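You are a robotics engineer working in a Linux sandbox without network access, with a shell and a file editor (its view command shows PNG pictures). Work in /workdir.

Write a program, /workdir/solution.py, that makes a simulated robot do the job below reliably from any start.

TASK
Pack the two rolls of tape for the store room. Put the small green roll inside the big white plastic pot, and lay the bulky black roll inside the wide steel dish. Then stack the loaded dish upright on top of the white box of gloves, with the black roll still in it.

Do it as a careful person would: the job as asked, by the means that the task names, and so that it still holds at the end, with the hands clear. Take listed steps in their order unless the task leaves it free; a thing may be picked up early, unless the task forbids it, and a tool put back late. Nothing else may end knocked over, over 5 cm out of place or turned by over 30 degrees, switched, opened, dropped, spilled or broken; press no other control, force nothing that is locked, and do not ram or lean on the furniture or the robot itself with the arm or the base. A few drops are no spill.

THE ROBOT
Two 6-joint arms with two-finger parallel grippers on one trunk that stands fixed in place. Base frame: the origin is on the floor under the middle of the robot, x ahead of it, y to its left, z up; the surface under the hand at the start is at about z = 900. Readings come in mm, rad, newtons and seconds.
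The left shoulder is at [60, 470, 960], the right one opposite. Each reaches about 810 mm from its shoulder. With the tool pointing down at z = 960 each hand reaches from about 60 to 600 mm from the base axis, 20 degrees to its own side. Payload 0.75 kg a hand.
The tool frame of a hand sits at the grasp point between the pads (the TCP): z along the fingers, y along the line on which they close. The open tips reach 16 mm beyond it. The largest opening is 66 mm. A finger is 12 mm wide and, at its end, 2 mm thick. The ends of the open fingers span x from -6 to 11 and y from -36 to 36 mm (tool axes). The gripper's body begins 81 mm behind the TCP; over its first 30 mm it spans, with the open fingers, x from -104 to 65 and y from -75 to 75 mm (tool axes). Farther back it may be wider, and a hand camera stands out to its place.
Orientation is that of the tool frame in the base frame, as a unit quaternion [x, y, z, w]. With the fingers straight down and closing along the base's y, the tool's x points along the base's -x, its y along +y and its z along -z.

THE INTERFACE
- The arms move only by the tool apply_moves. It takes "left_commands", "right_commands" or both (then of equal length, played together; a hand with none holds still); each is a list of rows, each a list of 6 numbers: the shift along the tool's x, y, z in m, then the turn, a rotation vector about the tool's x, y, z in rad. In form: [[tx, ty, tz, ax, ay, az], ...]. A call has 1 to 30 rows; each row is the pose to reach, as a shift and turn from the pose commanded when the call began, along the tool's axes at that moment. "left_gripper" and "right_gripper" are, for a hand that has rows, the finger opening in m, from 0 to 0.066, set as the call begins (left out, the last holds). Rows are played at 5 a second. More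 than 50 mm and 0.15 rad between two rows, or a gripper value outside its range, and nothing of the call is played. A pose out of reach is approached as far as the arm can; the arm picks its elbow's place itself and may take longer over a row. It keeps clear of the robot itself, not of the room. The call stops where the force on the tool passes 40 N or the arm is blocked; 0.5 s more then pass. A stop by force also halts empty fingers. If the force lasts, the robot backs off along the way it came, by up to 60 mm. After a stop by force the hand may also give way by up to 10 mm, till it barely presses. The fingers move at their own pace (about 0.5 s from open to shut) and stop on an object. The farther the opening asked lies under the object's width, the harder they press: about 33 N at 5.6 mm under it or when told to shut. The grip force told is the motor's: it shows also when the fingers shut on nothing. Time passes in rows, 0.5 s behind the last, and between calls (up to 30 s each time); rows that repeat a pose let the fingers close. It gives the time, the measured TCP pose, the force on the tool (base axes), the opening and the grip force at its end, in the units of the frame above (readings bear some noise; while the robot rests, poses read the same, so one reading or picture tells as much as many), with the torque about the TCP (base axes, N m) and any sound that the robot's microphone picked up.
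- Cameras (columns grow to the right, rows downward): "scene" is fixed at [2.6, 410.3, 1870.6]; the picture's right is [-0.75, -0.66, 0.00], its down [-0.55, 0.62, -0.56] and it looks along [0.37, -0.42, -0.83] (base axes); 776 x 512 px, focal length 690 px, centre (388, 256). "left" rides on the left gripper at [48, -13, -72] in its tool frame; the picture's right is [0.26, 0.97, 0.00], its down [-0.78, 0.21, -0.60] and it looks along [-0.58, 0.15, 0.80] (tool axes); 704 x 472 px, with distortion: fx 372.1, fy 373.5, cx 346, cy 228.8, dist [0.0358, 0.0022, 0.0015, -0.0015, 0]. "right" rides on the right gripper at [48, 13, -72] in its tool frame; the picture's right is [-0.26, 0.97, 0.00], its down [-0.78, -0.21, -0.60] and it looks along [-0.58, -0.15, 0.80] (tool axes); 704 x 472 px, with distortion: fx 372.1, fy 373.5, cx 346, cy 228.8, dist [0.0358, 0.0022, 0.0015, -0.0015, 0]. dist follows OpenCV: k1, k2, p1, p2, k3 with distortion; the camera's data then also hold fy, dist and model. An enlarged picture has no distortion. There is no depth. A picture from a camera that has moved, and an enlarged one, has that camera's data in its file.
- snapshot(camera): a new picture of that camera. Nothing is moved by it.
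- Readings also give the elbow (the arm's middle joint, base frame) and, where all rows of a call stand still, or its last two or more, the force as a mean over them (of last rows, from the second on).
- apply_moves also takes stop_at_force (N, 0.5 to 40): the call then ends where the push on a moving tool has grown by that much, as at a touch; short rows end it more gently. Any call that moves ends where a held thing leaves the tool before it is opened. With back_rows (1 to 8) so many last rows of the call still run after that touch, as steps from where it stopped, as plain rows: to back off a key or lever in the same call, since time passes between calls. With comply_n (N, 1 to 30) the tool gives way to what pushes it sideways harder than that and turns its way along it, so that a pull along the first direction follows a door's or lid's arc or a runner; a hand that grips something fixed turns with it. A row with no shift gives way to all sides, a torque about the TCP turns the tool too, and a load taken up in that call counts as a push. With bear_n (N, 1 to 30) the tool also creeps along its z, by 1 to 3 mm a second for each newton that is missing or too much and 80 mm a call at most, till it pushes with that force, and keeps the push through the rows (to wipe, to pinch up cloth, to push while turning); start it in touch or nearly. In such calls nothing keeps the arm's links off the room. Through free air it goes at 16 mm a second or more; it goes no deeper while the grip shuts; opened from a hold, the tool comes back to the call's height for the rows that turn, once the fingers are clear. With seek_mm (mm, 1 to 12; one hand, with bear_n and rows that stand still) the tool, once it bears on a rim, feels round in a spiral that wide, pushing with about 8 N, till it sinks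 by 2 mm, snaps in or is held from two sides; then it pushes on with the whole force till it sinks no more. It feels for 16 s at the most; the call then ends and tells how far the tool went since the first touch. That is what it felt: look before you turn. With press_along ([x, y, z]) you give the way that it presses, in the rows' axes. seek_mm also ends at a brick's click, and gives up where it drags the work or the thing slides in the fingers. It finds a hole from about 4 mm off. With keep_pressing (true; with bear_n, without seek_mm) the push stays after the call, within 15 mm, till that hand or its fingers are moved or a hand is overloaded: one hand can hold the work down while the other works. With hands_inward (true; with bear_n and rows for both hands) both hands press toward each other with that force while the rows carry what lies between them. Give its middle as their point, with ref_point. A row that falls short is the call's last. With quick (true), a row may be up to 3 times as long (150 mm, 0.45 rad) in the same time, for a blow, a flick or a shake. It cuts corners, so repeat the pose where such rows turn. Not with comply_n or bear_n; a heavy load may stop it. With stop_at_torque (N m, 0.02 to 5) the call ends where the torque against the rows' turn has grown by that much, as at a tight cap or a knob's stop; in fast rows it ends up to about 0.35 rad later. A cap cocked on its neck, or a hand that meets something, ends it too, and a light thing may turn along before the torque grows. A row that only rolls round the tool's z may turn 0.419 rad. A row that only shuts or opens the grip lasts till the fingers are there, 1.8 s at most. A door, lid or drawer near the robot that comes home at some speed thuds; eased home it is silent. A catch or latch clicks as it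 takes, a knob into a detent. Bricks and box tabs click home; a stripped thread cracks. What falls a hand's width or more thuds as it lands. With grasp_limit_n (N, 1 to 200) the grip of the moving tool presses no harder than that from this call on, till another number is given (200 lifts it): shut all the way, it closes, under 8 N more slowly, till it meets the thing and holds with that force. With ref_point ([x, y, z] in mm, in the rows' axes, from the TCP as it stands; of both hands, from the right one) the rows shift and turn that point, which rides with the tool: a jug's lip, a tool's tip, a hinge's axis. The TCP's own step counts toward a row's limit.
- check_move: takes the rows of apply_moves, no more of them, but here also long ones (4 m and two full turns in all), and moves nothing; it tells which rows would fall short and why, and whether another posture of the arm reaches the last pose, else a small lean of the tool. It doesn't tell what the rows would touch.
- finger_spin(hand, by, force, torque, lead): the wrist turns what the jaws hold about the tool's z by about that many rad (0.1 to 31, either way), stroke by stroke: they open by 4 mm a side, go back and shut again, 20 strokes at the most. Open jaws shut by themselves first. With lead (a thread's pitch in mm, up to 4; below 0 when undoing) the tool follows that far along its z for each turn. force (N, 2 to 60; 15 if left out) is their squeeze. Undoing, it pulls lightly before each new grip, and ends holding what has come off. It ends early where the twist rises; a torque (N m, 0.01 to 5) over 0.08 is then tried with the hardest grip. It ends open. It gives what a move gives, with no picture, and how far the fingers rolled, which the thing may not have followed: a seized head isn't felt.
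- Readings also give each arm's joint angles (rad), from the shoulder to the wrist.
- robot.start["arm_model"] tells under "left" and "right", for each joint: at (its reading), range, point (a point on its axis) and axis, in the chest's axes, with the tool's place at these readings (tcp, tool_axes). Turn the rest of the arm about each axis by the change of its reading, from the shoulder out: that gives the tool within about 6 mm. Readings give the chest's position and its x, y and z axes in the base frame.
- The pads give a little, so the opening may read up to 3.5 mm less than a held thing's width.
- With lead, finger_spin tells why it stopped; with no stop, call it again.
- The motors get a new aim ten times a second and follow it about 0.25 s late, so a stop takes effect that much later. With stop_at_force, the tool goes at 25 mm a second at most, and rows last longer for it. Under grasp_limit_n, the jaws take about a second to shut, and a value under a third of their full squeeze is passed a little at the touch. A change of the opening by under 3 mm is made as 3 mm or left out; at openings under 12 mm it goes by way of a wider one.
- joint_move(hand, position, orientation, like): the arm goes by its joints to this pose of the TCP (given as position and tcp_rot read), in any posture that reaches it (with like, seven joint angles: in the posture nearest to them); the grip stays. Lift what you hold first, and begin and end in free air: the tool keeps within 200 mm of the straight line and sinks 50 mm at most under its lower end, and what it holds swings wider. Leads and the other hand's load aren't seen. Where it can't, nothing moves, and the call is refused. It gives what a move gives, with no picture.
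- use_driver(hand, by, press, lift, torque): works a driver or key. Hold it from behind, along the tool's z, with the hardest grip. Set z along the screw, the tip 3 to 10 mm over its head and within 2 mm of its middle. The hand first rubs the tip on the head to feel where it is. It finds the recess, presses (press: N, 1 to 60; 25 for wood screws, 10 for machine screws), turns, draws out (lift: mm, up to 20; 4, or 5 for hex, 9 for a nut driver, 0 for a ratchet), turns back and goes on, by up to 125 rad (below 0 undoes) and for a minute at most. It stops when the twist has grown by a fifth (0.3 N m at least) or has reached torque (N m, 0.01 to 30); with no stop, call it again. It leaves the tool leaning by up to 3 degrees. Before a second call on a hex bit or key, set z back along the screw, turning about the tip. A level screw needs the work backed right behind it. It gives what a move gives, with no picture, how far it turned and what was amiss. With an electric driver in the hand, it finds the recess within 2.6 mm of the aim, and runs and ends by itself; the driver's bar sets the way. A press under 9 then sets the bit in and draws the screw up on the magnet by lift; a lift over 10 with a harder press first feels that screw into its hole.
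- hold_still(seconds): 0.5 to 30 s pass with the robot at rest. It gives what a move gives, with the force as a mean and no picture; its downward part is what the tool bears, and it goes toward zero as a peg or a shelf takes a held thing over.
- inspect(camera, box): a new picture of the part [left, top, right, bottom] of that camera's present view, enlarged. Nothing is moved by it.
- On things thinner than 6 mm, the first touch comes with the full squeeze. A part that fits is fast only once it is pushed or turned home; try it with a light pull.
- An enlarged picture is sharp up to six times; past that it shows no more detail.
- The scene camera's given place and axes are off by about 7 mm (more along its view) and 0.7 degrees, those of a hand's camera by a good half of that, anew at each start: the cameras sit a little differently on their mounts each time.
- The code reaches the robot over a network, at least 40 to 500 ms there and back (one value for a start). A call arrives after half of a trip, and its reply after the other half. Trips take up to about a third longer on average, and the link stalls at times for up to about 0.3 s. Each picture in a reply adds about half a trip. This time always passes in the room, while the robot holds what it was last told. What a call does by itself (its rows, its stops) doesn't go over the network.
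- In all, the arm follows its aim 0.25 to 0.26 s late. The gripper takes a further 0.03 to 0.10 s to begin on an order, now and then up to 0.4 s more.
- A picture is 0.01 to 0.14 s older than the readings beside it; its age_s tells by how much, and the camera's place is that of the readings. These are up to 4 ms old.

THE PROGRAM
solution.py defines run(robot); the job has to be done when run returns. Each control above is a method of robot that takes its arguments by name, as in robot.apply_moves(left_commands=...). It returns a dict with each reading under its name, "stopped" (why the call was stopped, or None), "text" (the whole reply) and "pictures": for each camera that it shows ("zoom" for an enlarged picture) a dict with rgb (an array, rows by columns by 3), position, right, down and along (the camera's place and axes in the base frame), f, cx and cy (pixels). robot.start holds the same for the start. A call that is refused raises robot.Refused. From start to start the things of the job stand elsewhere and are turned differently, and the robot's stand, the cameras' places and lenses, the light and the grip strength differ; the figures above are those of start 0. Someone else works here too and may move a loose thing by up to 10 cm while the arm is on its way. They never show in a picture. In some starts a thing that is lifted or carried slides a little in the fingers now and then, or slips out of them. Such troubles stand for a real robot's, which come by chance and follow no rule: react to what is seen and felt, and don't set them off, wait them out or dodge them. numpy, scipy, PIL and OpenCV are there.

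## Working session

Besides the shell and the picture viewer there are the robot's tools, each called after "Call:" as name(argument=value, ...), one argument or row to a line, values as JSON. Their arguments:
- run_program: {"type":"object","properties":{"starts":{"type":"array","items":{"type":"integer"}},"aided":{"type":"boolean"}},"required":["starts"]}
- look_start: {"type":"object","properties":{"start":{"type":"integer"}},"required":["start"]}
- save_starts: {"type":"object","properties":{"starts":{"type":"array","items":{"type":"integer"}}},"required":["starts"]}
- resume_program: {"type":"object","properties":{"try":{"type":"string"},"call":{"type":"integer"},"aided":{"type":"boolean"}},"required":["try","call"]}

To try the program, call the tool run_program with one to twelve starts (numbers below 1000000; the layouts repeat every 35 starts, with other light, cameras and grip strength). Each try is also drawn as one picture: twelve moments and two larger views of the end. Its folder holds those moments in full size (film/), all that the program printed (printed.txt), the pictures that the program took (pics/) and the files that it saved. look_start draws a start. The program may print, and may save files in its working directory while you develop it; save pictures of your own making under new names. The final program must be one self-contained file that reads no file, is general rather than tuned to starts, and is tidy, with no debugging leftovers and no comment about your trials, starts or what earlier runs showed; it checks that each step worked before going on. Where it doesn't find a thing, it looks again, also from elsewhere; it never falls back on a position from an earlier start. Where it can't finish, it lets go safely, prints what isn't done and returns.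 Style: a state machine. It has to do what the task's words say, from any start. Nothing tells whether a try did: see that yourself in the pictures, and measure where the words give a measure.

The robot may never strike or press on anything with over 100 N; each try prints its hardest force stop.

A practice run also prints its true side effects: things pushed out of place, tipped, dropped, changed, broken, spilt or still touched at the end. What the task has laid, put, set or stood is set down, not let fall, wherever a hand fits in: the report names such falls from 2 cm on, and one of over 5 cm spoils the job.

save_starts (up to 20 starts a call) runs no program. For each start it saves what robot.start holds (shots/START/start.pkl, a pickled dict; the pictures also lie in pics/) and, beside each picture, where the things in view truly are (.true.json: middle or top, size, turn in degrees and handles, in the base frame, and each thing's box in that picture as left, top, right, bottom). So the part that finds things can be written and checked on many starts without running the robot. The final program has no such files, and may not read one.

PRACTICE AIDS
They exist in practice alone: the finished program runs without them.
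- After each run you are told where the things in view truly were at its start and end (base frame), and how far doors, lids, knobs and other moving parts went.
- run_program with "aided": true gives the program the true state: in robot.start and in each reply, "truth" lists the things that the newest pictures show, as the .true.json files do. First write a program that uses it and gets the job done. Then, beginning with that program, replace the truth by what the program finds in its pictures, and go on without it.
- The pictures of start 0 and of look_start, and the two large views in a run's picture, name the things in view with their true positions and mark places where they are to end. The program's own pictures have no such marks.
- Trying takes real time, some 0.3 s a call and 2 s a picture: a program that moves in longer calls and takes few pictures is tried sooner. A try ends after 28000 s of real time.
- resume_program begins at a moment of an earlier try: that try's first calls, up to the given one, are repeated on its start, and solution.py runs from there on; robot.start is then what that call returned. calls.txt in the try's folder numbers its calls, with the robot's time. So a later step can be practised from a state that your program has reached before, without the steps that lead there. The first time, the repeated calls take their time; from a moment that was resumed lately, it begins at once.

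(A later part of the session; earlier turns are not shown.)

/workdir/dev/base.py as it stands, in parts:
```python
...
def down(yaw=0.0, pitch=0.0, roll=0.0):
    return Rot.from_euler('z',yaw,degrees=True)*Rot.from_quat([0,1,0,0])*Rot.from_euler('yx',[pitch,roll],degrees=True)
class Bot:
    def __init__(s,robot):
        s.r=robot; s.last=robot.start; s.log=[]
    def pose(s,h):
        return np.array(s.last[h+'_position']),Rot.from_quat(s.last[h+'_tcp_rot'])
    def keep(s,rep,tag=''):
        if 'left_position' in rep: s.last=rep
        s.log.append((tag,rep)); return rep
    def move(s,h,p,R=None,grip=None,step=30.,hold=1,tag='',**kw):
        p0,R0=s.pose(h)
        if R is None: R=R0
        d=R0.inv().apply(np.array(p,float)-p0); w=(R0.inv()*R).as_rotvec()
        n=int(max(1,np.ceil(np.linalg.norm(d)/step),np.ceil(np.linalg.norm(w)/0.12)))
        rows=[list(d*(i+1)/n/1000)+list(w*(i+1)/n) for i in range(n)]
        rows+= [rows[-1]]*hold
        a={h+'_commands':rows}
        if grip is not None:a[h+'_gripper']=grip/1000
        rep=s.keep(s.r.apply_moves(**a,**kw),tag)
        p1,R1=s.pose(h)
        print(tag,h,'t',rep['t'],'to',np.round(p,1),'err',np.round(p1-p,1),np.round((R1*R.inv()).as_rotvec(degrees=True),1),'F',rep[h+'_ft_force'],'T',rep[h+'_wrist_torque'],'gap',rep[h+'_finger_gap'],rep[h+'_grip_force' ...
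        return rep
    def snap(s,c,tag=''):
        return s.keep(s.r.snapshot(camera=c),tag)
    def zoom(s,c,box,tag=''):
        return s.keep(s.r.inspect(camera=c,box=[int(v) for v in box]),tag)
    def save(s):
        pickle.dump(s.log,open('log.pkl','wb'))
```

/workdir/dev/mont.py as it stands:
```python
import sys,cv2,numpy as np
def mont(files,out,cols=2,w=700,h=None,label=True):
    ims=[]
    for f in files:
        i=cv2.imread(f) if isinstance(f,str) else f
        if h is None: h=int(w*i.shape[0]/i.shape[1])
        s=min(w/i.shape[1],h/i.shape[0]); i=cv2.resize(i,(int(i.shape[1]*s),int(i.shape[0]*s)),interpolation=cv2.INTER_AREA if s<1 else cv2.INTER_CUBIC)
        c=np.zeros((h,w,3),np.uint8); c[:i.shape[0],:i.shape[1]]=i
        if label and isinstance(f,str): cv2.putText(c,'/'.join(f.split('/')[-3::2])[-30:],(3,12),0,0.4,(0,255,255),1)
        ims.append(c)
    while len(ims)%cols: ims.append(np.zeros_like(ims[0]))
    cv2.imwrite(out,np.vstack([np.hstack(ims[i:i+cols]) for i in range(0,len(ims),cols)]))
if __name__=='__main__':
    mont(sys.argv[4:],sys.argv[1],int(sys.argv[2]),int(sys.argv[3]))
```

```bash
cd /workdir; cat > dev/e4.py <<'E'
def proj(c,P):
    d=np.array(P)-c['position']; z=d@c['along']
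    return np.array([c['cx']+c['f']*(d@c['right'])/z,c['cy']+c['f']*(d@c['down'])/z])
N=dict(green='insulating tape',pot='waste water pot',black='duct tape',dish='steel parts dish',box='box of nitrile gloves')
def run(robot):
    b=Bot(robot); b.log.append(('start',robot.start))
    T={t['name']:t for t in robot.start['truth']}
    T={k:np.array(T[v]['centre']) for k,v in N.items()}
    c=robot.start['pictures']['scene']
    for k,r in dict(green=60,pot=115,black=90,dish=105,box=150).items():
        u=proj(c,T[k]); s=r*c['f']/np.linalg.norm(T[k]-c['position'])
        b.zoom('scene',np.clip([u[0]-s,u[1]-s,u[0]+s,u[1]+s],0,[776,512,776,512]),k)
    for h,ks in (('left',('green','pot','dish','box')),('right',('black','dish','box'))):
        sg=1 if h=='left' else -1; S=np.array([60,470*sg,960.])
        b.move(h,[300,400*sg,1160],down(0))
        for k in ks:
            az=np.degrees(np.arctan2(*(T[k]-S)[1::-1]))
            for yaw,pit,dist in ((0,0,220),(70*sg,0,220),(-70*sg,-15,220),(0,-20,200)):
                R=down(az+yaw,pit); ax=R.apply([-.55,.15*sg,.82]); top=T[k]+[0,0,65*(k=='pot')]
                p=top-ax*dist; p[2]=max(p[2],1085)
                for _ in range(100):
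                    W=p-R.apply([0,0,200])-S
                    if np.linalg.norm(W)<580:break
                    p[:2]-=W[:2]/np.linalg.norm(W[:2])*4
                b.move(h,p,R,step=45); b.snap(h,k)
        b.move(h,[300,470*sg,1160],down(0),step=45)
    b.save()
E
sed -i "s/^        print(tag,h,'t'/        if VERB: print(tag,h,'t'/; s/^class Bot:/VERB=False\nclass Bot:/" dev/base.py
cat dev/base.py dev/e4.py > solution.py
```

```text
(no output)
```

Call:
run_program(
  starts=[0,7,10],
  aided=true,
)

```text
start 0: the program ran to its end; ended at 102 s after 65 calls; force stops 0; side effects: none; picture: runs/006_start0/film.png
truly, at the start (base frame, mm): insulating tape middle [630.0, 272.0, 909.0], turned -135.0 degrees; waste water pot middle [354.0, 149.0, 965.0], turned 116.0 degrees; duct tape middle [311.0, -222.0, 924.0], turned -86.0 degrees; parts dish top [390.0, -30.0, 914.0], turned -90.0 degrees; steel parts dish middle [390.0, -30.0, 921.0], turned -90.0 degrees; box of nitrile gloves middle [540.0, 70.0, 933.0], turned -90.0 degrees; coarse filter middle [565.0, -455.0, 950.0], turned -99.0 degrees; beaker middle [550.0, 400.0, 947.0], turned -90.0 degrees; absolute filter middle [545.0, -360.0, 950.0], turned -86.0 degrees; salt pot middle [570.0, 510.0, 930.0], turned -90.0 degrees; weighing dish middle [530.0, 615.0, 912.0], turned -90.0 degrees; clogged filter middle [570.0, -270.0, 950.0], turned -77.0 degrees; flask of salt water middle [690.0, 390.0, 972.0], turned -90.0 degrees; memory card middle [530.0, -180.0, 902.0], turned -78.0 degrees
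truly, at the end (base frame, mm): insulating tape middle [630.0, 272.0, 909.0], turned -135.0 degrees; waste water pot middle [354.0, 149.0, 965.0], turned 116.0 degrees; duct tape middle [311.0, -222.0, 924.0], turned -86.0 degrees; parts dish top [390.0, -30.0, 914.0], turned -90.0 degrees; steel parts dish middle [390.0, -30.0, 921.0], turned -90.0 degrees; box of nitrile gloves middle [540.0, 70.0, 933.0], turned -90.0 degrees; coarse filter middle [565.0, -455.0, 950.0], turned -99.0 degrees; absolute filter middle [545.0, -360.0, 950.0], turned -86.0 degrees; beaker middle [550.0, 400.0, 947.0], turned -90.0 degrees; clogged filter middle [570.0, -270.0, 950.0], turned -77.0 degrees; memory card middle [530.0, -180.0, 902.0], turned -78.0 degrees
truly, parts that move: generator switch turns from -12 (shut) to 12 (open) degrees: -12 at the start, -12 to -12 on the way, -12 at the end; generator head turns from 0 (shut) to 100 (open) degrees: -0 at the start, -0 to -0 on the way, -0 at the end; lab balance tare button slides from 0 (shut) to 2 (open) mm: -0 at the start, -0 to -0 on the way, -0 at the end; top drawer slides from 0 (shut) to 475 (open) mm: 0 at the start, 0 to 0 on the way, 0 at the end; fan speed dial turns from -120 (shut) to 120 (open) degrees: -120 at the start, -120 to -120 on the way, -120 at the end; fan switch turns from -12 (shut) to 12 (open) degrees: -12 at the start, -12 to -12 on the way, -12 at the end

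start 7: the program ran to its end; ended at 121 s after 65 calls; force stops 0; side effects: none; picture: runs/006_start7/film.png
truly, at the start (base frame, mm): insulating tape middle [408.0, 299.0, 909.0], turned 132.0 degrees; waste water pot middle [376.0, 159.0, 965.0], turned 154.0 degrees; duct tape middle [398.0, -273.0, 924.0], turned 166.0 degrees; parts dish top [357.0, -79.0, 914.0], turned 34.0 degrees; steel parts dish middle [357.0, -79.0, 921.0], turned 34.0 degrees; box of nitrile gloves middle [540.0, 70.0, 933.0], turned -90.0 degrees; coarse filter middle [565.0, -455.0, 950.0], turned -99.0 degrees; beaker middle [550.0, 400.0, 947.0], turned -90.0 degrees; absolute filter middle [545.0, -360.0, 950.0], turned -86.0 degrees; salt pot middle [570.0, 510.0, 930.0], turned -90.0 degrees; weighing dish middle [530.0, 615.0, 912.0], turned -90.0 degrees; clogged filter middle [570.0, -270.0, 950.0], turned -77.0 degrees; memory card middle [530.0, -180.0, 902.0], turned -78.0 degrees; flask of salt water middle [690.0, 390.0, 972.0], turned -90.0 degrees
truly, at the end (base frame, mm): insulating tape middle [408.0, 299.0, 909.0], turned 132.0 degrees; waste water pot middle [376.0, 159.0, 965.0], turned 154.0 degrees; duct tape middle [398.0, -273.0, 924.0], turned 166.0 degrees; parts dish top [357.0, -79.0, 914.0], turned 34.0 degrees; steel parts dish middle [357.0, -79.0, 921.0], turned 34.0 degrees; box of nitrile gloves middle [540.0, 70.0, 933.0], turned -90.0 degrees; coarse filter middle [565.0, -455.0, 950.0], turned -99.0 degrees; absolute filter middle [545.0, -360.0, 950.0], turned -86.0 degrees; beaker middle [550.0, 400.0, 947.0], turned -90.0 degrees; salt pot middle [570.0, 510.0, 930.0], turned -90.0 degrees; weighing dish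 middle [530.0, 615.0, 912.0], turned -90.0 degrees; clogged filter middle [570.0, -270.0, 950.0], turned -77.0 degrees; memory card middle [530.0, -180.0, 902.0], turned -78.0 degrees
truly, parts that move: generator switch turns from -12 (shut) to 12 (open) degrees: -12 at the start, -12 to -12 on the way, -12 at the end; generator head turns from 0 (shut) to 100 (open) degrees: -0 at the start, -0 to -0 on the way, -0 at the end; cleaner spray trigger turns from 0 (shut) to 20 (open) degrees: -0 at the start, -0 to -0 on the way, -0 at the end; lab balance tare button slides from 0 (shut) to 2 (open) mm: -0 at the start, -0 to -0 on the way, -0 at the end; top drawer slides from 0 (shut) to 475 (open) mm: 0 at the start, 0 to 0 on the way, 0 at the end; fan speed dial turns from -120 (shut) to 120 (open) degrees: -120 at the start, -120 to -120 on the way, -120 at the end; fan switch turns from -12 (shut) to 12 (open) degrees: -12 at the start, -12 to -12 on the way, -12 at the end

start 10: the program ran to its end; ended at 101 s after 65 calls; force stops 0; side effects: none; picture: runs/006_start10/film.png
truly, at the start (base frame, mm): insulating tape middle [586.0, 192.0, 909.0], turned -44.0 degrees; waste water pot middle [312.0, 84.0, 965.0], turned -107.0 degrees; duct tape middle [359.0, -366.0, 924.0], turned -62.0 degrees; parts dish top [333.0, -105.0, 914.0], turned -167.0 degrees; steel parts dish middle [333.0, -105.0, 921.0], turned -167.0 degrees; box of nitrile gloves middle [532.0, 17.0, 933.0], turned 88.0 degrees; absolute filter middle [545.0, -460.0, 950.0], turned -86.0 degrees; weighing dish middle [530.0, 515.0, 912.0], turned -90.0 degrees; coarse filter middle [565.0, -555.0, 950.0], turned -99.0 degrees; clogged filter middle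 [570.0, -370.0, 950.0], turned -77.0 degrees; salt pot middle [570.0, 410.0, 930.0], turned -90.0 degrees; beaker middle [550.0, 300.0, 947.0], turned -90.0 degrees; spare jar middle [430.0, 750.0, 939.0], turned -90.0 degrees; memory card middle [530.0, -280.0, 902.0], turned -78.0 degrees; stirring spoon middle [590.0, 660.0, 907.0], turned -83.0 degrees
truly, at the end (base frame, mm): insulating tape middle [586.0, 192.0, 909.0], turned -44.0 degrees; waste water pot middle [312.0, 84.0, 965.0], turned -107.0 degrees; duct tape middle [359.0, -366.0, 924.0], turned -62.0 degrees; parts dish top [333.0, -105.0, 914.0], turned -167.0 degrees; steel parts dish middle [333.0, -105.0, 921.0], turned -167.0 degrees; box of nitrile gloves middle [532.0, 17.0, 933.0], turned 88.0 degrees; absolute filter middle [545.0, -460.0, 950.0], turned -86.0 degrees; weighing dish middle [530.0, 515.0, 912.0], turned -90.0 degrees; coarse filter middle [565.0, -555.0, 950.0], turned -99.0 degrees; clogged filter middle [570.0, -370.0, 950.0], turned -77.0 degrees; salt pot middle [570.0, 410.0, 930.0], turned -90.0 degrees; beaker middle [550.0, 300.0, 947.0], turned -90.0 degrees; memory card middle [530.0, -280.0, 902.0], turned -78.0 degrees; stirring spoon middle [590.0, 660.0, 907.0], turned -83.0 degrees
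truly, parts that move: cleaner spray trigger turns from 0 (shut) to 20 (open) degrees: -0 at the start, -0 to -0 on the way, -0 at the end; generator switch turns from -12 (shut) to 12 (open) degrees: -12 at the start, -12 to -12 on the way, -12 at the end; generator head turns from 0 (shut) to 100 (open) degrees: -0 at the start, -0 to -0 on the way, -0 at the end; lab balance tare button slides from 0 (shut) to 2 (open) mm: -0 at the start, -0 to -0 on the way, -0 at the end; lab balance side door slides from 0 (shut) to 108 (open) mm: 0 at the start, 0 to 0 on the way, 0 at the end; top drawer slides from 0 (shut) to 475 (open) mm: 0 at the start, 0 to 0 on the way, 0 at the end; fan speed dial turns from -120 (shut) to 120 (open) degrees: -120 at the start, -120 to -120 on the way, -120 at the end; fan switch turns from -12 (shut) to 12 (open) degrees: -12 at the start, -12 to -12 on the way, -12 at the end
```

```bash
cd /workdir; ls runs; d=$(ls -d runs/*start7); python3 dev/mont.py view/a.png 4 400 $(ls $d/pics/*left.png $d/pics/*right.png | grep -v 000_ | sort -t/ -k4)
```

```text
003_start0
004_start1
005_start1
006_start0
006_start10
006_start7
```

View /workdir/view/a.png

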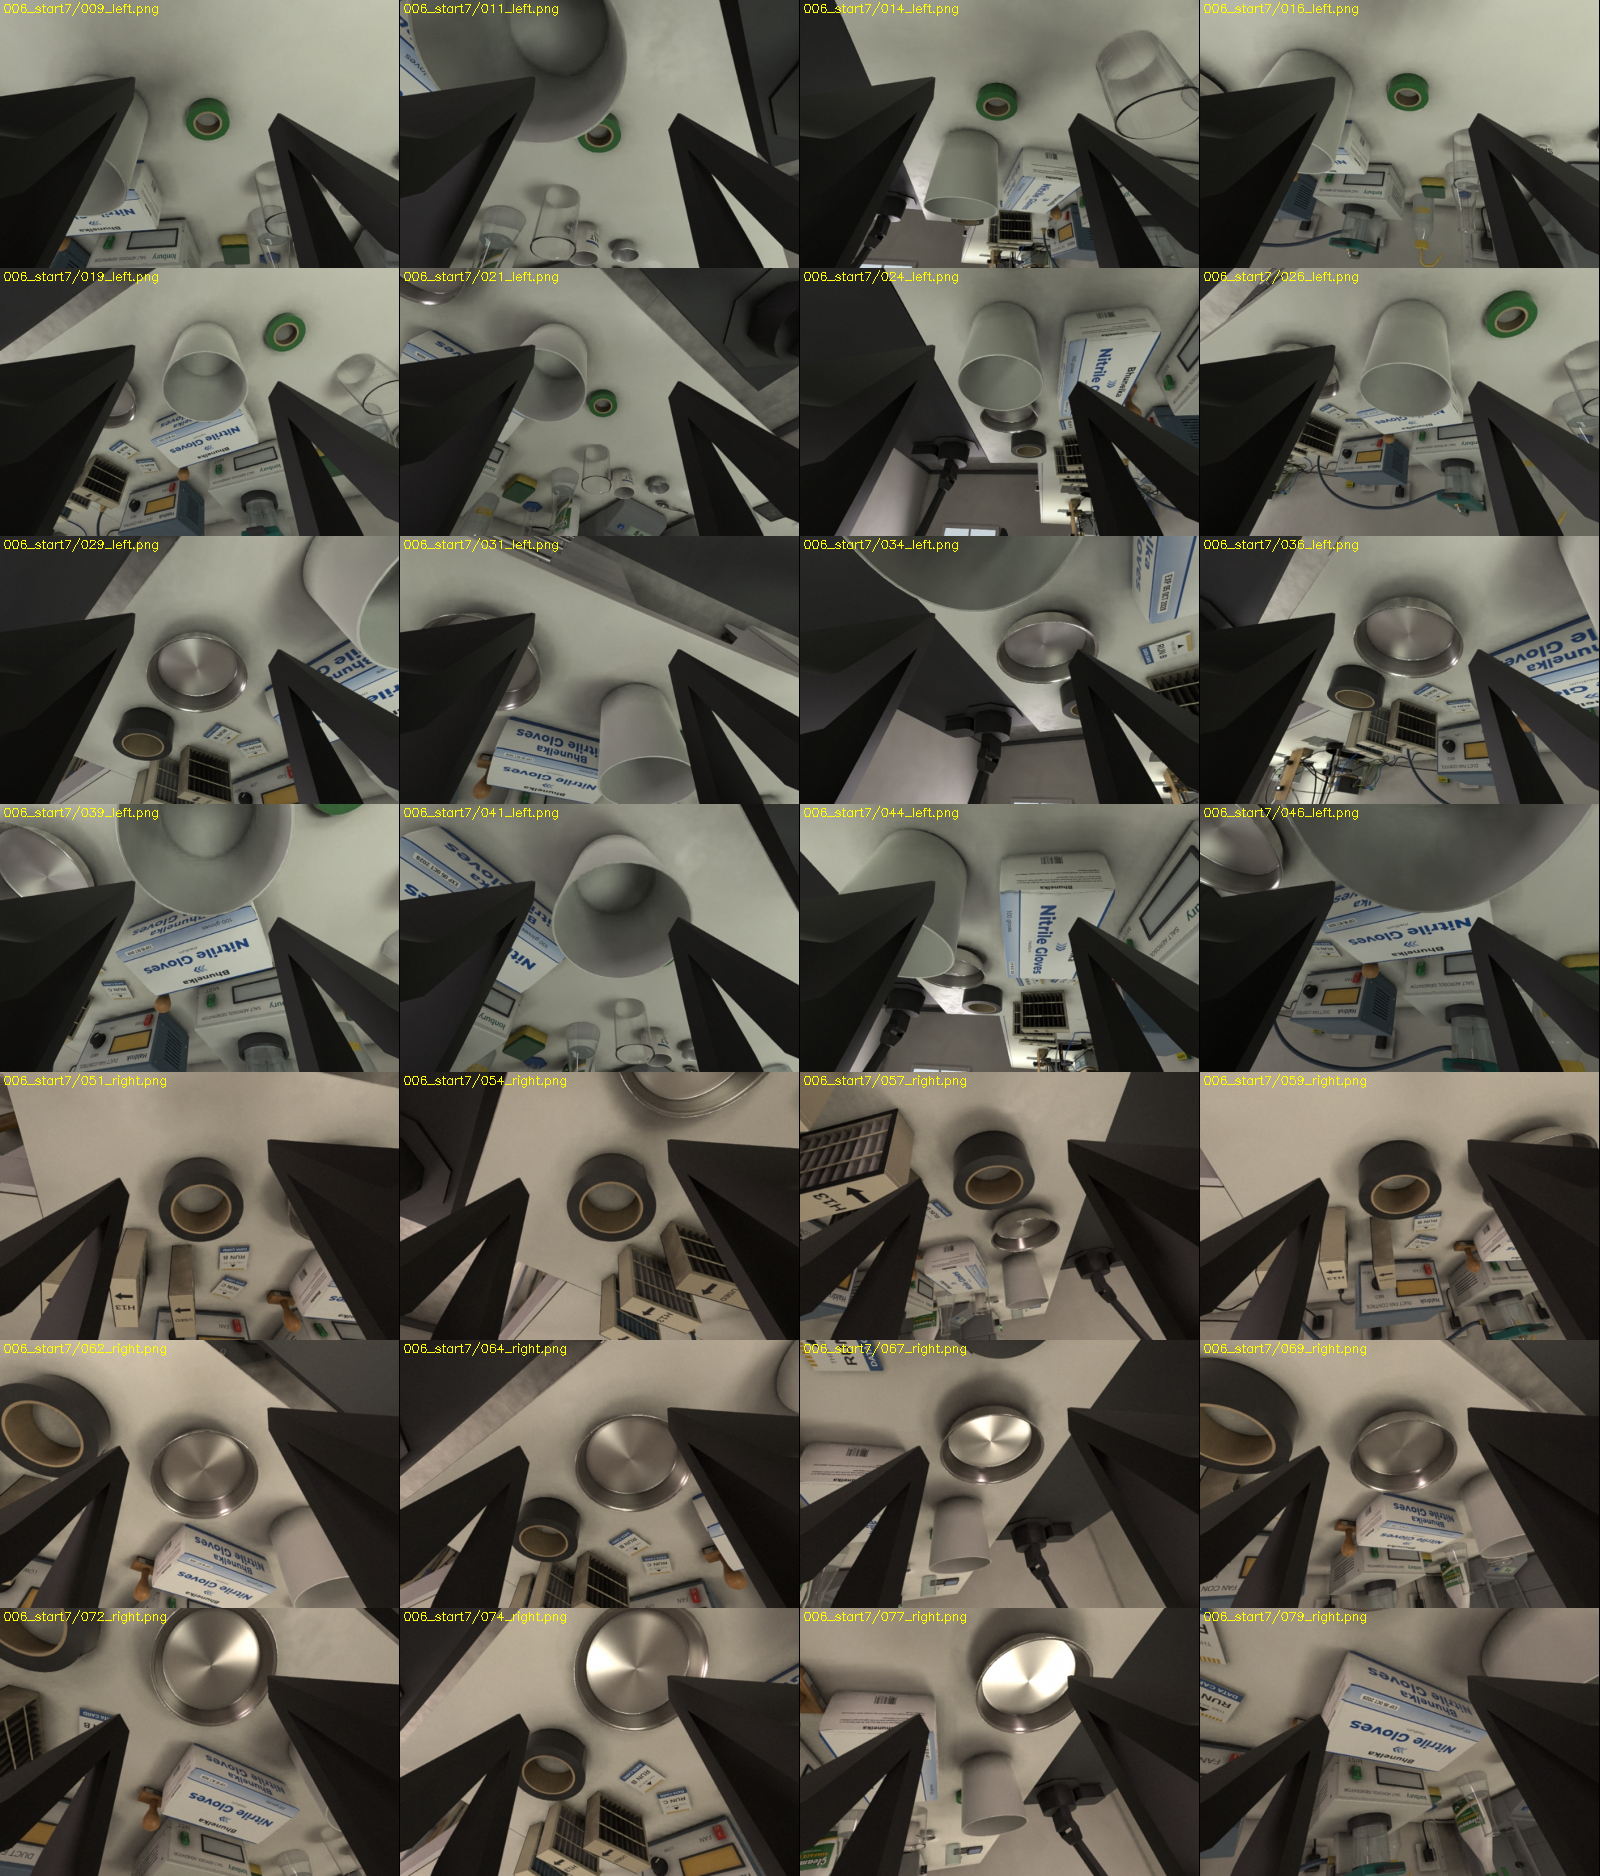

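```bash
cd /workdir; cat > dev/g4.py <<'E'
import pickle,numpy as np,cv2,sys
from scipy.ndimage import map_coordinates
from scipy.optimize import minimize
sys.path.insert(0,'dev'); from mont import mont
N=dict(green='insulating tape',pot='waste water pot',black='duct tape',dish='steel parts dish',box='box of nitrile gloves')
def proj(c,P):
    d=P-c['position']; z=d@c['along']
    return np.stack([c['cx']+c['f']*(d@c['right'])/z,c['cy']+c['f']*(d@c['down'])/z],-1)
outs=[]
for s in (0,7,10):
    L=pickle.load(open(f'runs/006_start{s}/log.pkl','rb'))
    T={t['name']:t for t in L[0][1]['truth']}
    for tag,r in L[1:5]:
        c=r['pictures']['zoom']; im=cv2.GaussianBlur(c['rgb'].astype('f'),(0,0),0.7); t=T[N[tag]]
        for z,r0,r1 in dict(green=[(919,14,34)],pot=[(1030,54,66)],black=[(948,34,61)],dish=[(942,67,78),(903,58,67)])[tag]:
            rr=np.arange(r0,r1,.2); a=np.linspace(0,6.283,180)
            def pol(x):
                P=np.stack([x[0]+rr*np.cos(a)[:,None],x[1]+rr*np.sin(a)[:,None],z+0*rr*a[:,None]],-1);u=proj(c,P).astype('f')
                return cv2.remap(im,u[...,0],u[...,1],cv2.INTER_LINEAR)
            def cost(x):
                g=np.sqrt(abs(np.diff(pol(x),axis=1)).sum(2)); return -np.sum(g.mean(0)**4)
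            best=min(((cost([t['centre'][0]+i,t['centre'][1]+j]),i,j) for i in np.arange(-27,28,1.5) for j in np.arange(-27,28,1.5)))
            x=minimize(cost,[t['centre'][0]+best[1],t['centre'][1]+best[2]],method='Nelder-Mead',options=dict(initial_simplex=np.array([[0,0],[1,0],[0,1]])+[t['centre'][0]+best[1],t['centre'][1]+best[2]])).x
            p=pol(x); g=np.median(abs(np.diff(p,axis=1)).sum(2),0)
            pk=[(round(rr[i]+.1,1),round(float(g[i]),1)) for i in range(1,len(g)-1) if g[i]>g[i-1] and g[i]>=g[i+1] and g[i]>.2*g.max()]
            print(s,tag,z,(x-t['centre'][:2]).round(1),[(float(a_),b) for a_,b in pk])
    c=L[5][1]['pictures']['zoom'];t=T[N['box']]
    u,v=np.meshgrid(np.arange(-130,130,.5),np.arange(-85,85,.5)); y=np.radians(t['yaw'])
    P=np.stack([t['centre'][0]+u*np.cos(y)+v*np.sin(y),t['centre'][1]+u*np.sin(y)-v*np.cos(y),966+0*u],-1);q=proj(c,P).astype('f')
    im=cv2.remap(c['rgb'][...,::-1].copy(),q[...,0],q[...,1],cv2.INTER_LINEAR)
    for k in range(0,520,20): cv2.line(im,(k,0),(k,6),(0,0,255));cv2.line(im,(0,k+10),(6,k+10),(0,0,255))
    outs.append(im)
    outs.append(L[4][1]['pictures']['zoom']['rgb'][...,::-1].copy())
mont(outs[0::2]+outs[1::2],'view/a.png',3,520,340)
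E
time python3 dev/g4.py
```

```text
0 green 919 [ 0.3 -1.8] [(17.5, 41.1), (20.5, 45.2), (31.1, 38.4)]
0 pot 1030 [-2.1 -2.8] [(60.5, 23.4), (62.3, 27.2)]
0 black 948 [-1.4 -5.1] [(38.1, 24.5), (41.3, 50.7), (57.9, 51.9)]
0 dish 942 [-1.1 -3.9] [(74.7, 23.8)]
0 dish 903 [ 4.5 -9.9] [(61.5, 2.8), (62.7, 9.8), (64.3, 2.1)]
7 green 919 [-6.4  3.9] [(17.1, 48.7), (20.3, 36.5), (30.7, 29.2)]
7 pot 1030 [-6.1  3.9] [(59.3, 24.1), (60.3, 9.3), (61.3, 15.9)]
7 black 948 [-6.6  9. ] [(37.5, 30.0), (40.5, 50.1), (56.7, 47.9)]
7 dish 942 [-6.1  6.8] [(69.5, 8.2), (73.3, 30.5), (74.1, 18.7)]
7 dish 903 [-3.1  6.4] [(62.9, 26.6)]
10 green 919 [18.9 -4.9] [(17.3, 38.2), (20.5, 36.3), (31.1, 31.5)]
10 pot 1030 [17.8 -4.8] [(59.9, 21.9), (61.1, 8.3), (61.7, 11.1)]
10 black 948 [19.7 -5.3] [(37.9, 24.1), (41.1, 44.2), (57.5, 35.4)]
10 dish 942 [18.9 -5.1] [(70.5, 5.9), (71.5, 5.7), (74.3, 22.8), (75.1, 14.4)]
10 dish 903 [22.7 -5. ] [(63.7, 15.4), (64.9, 3.1)]
real	0m12.658s
user	0m12.687s
sys	0m0.111s
```

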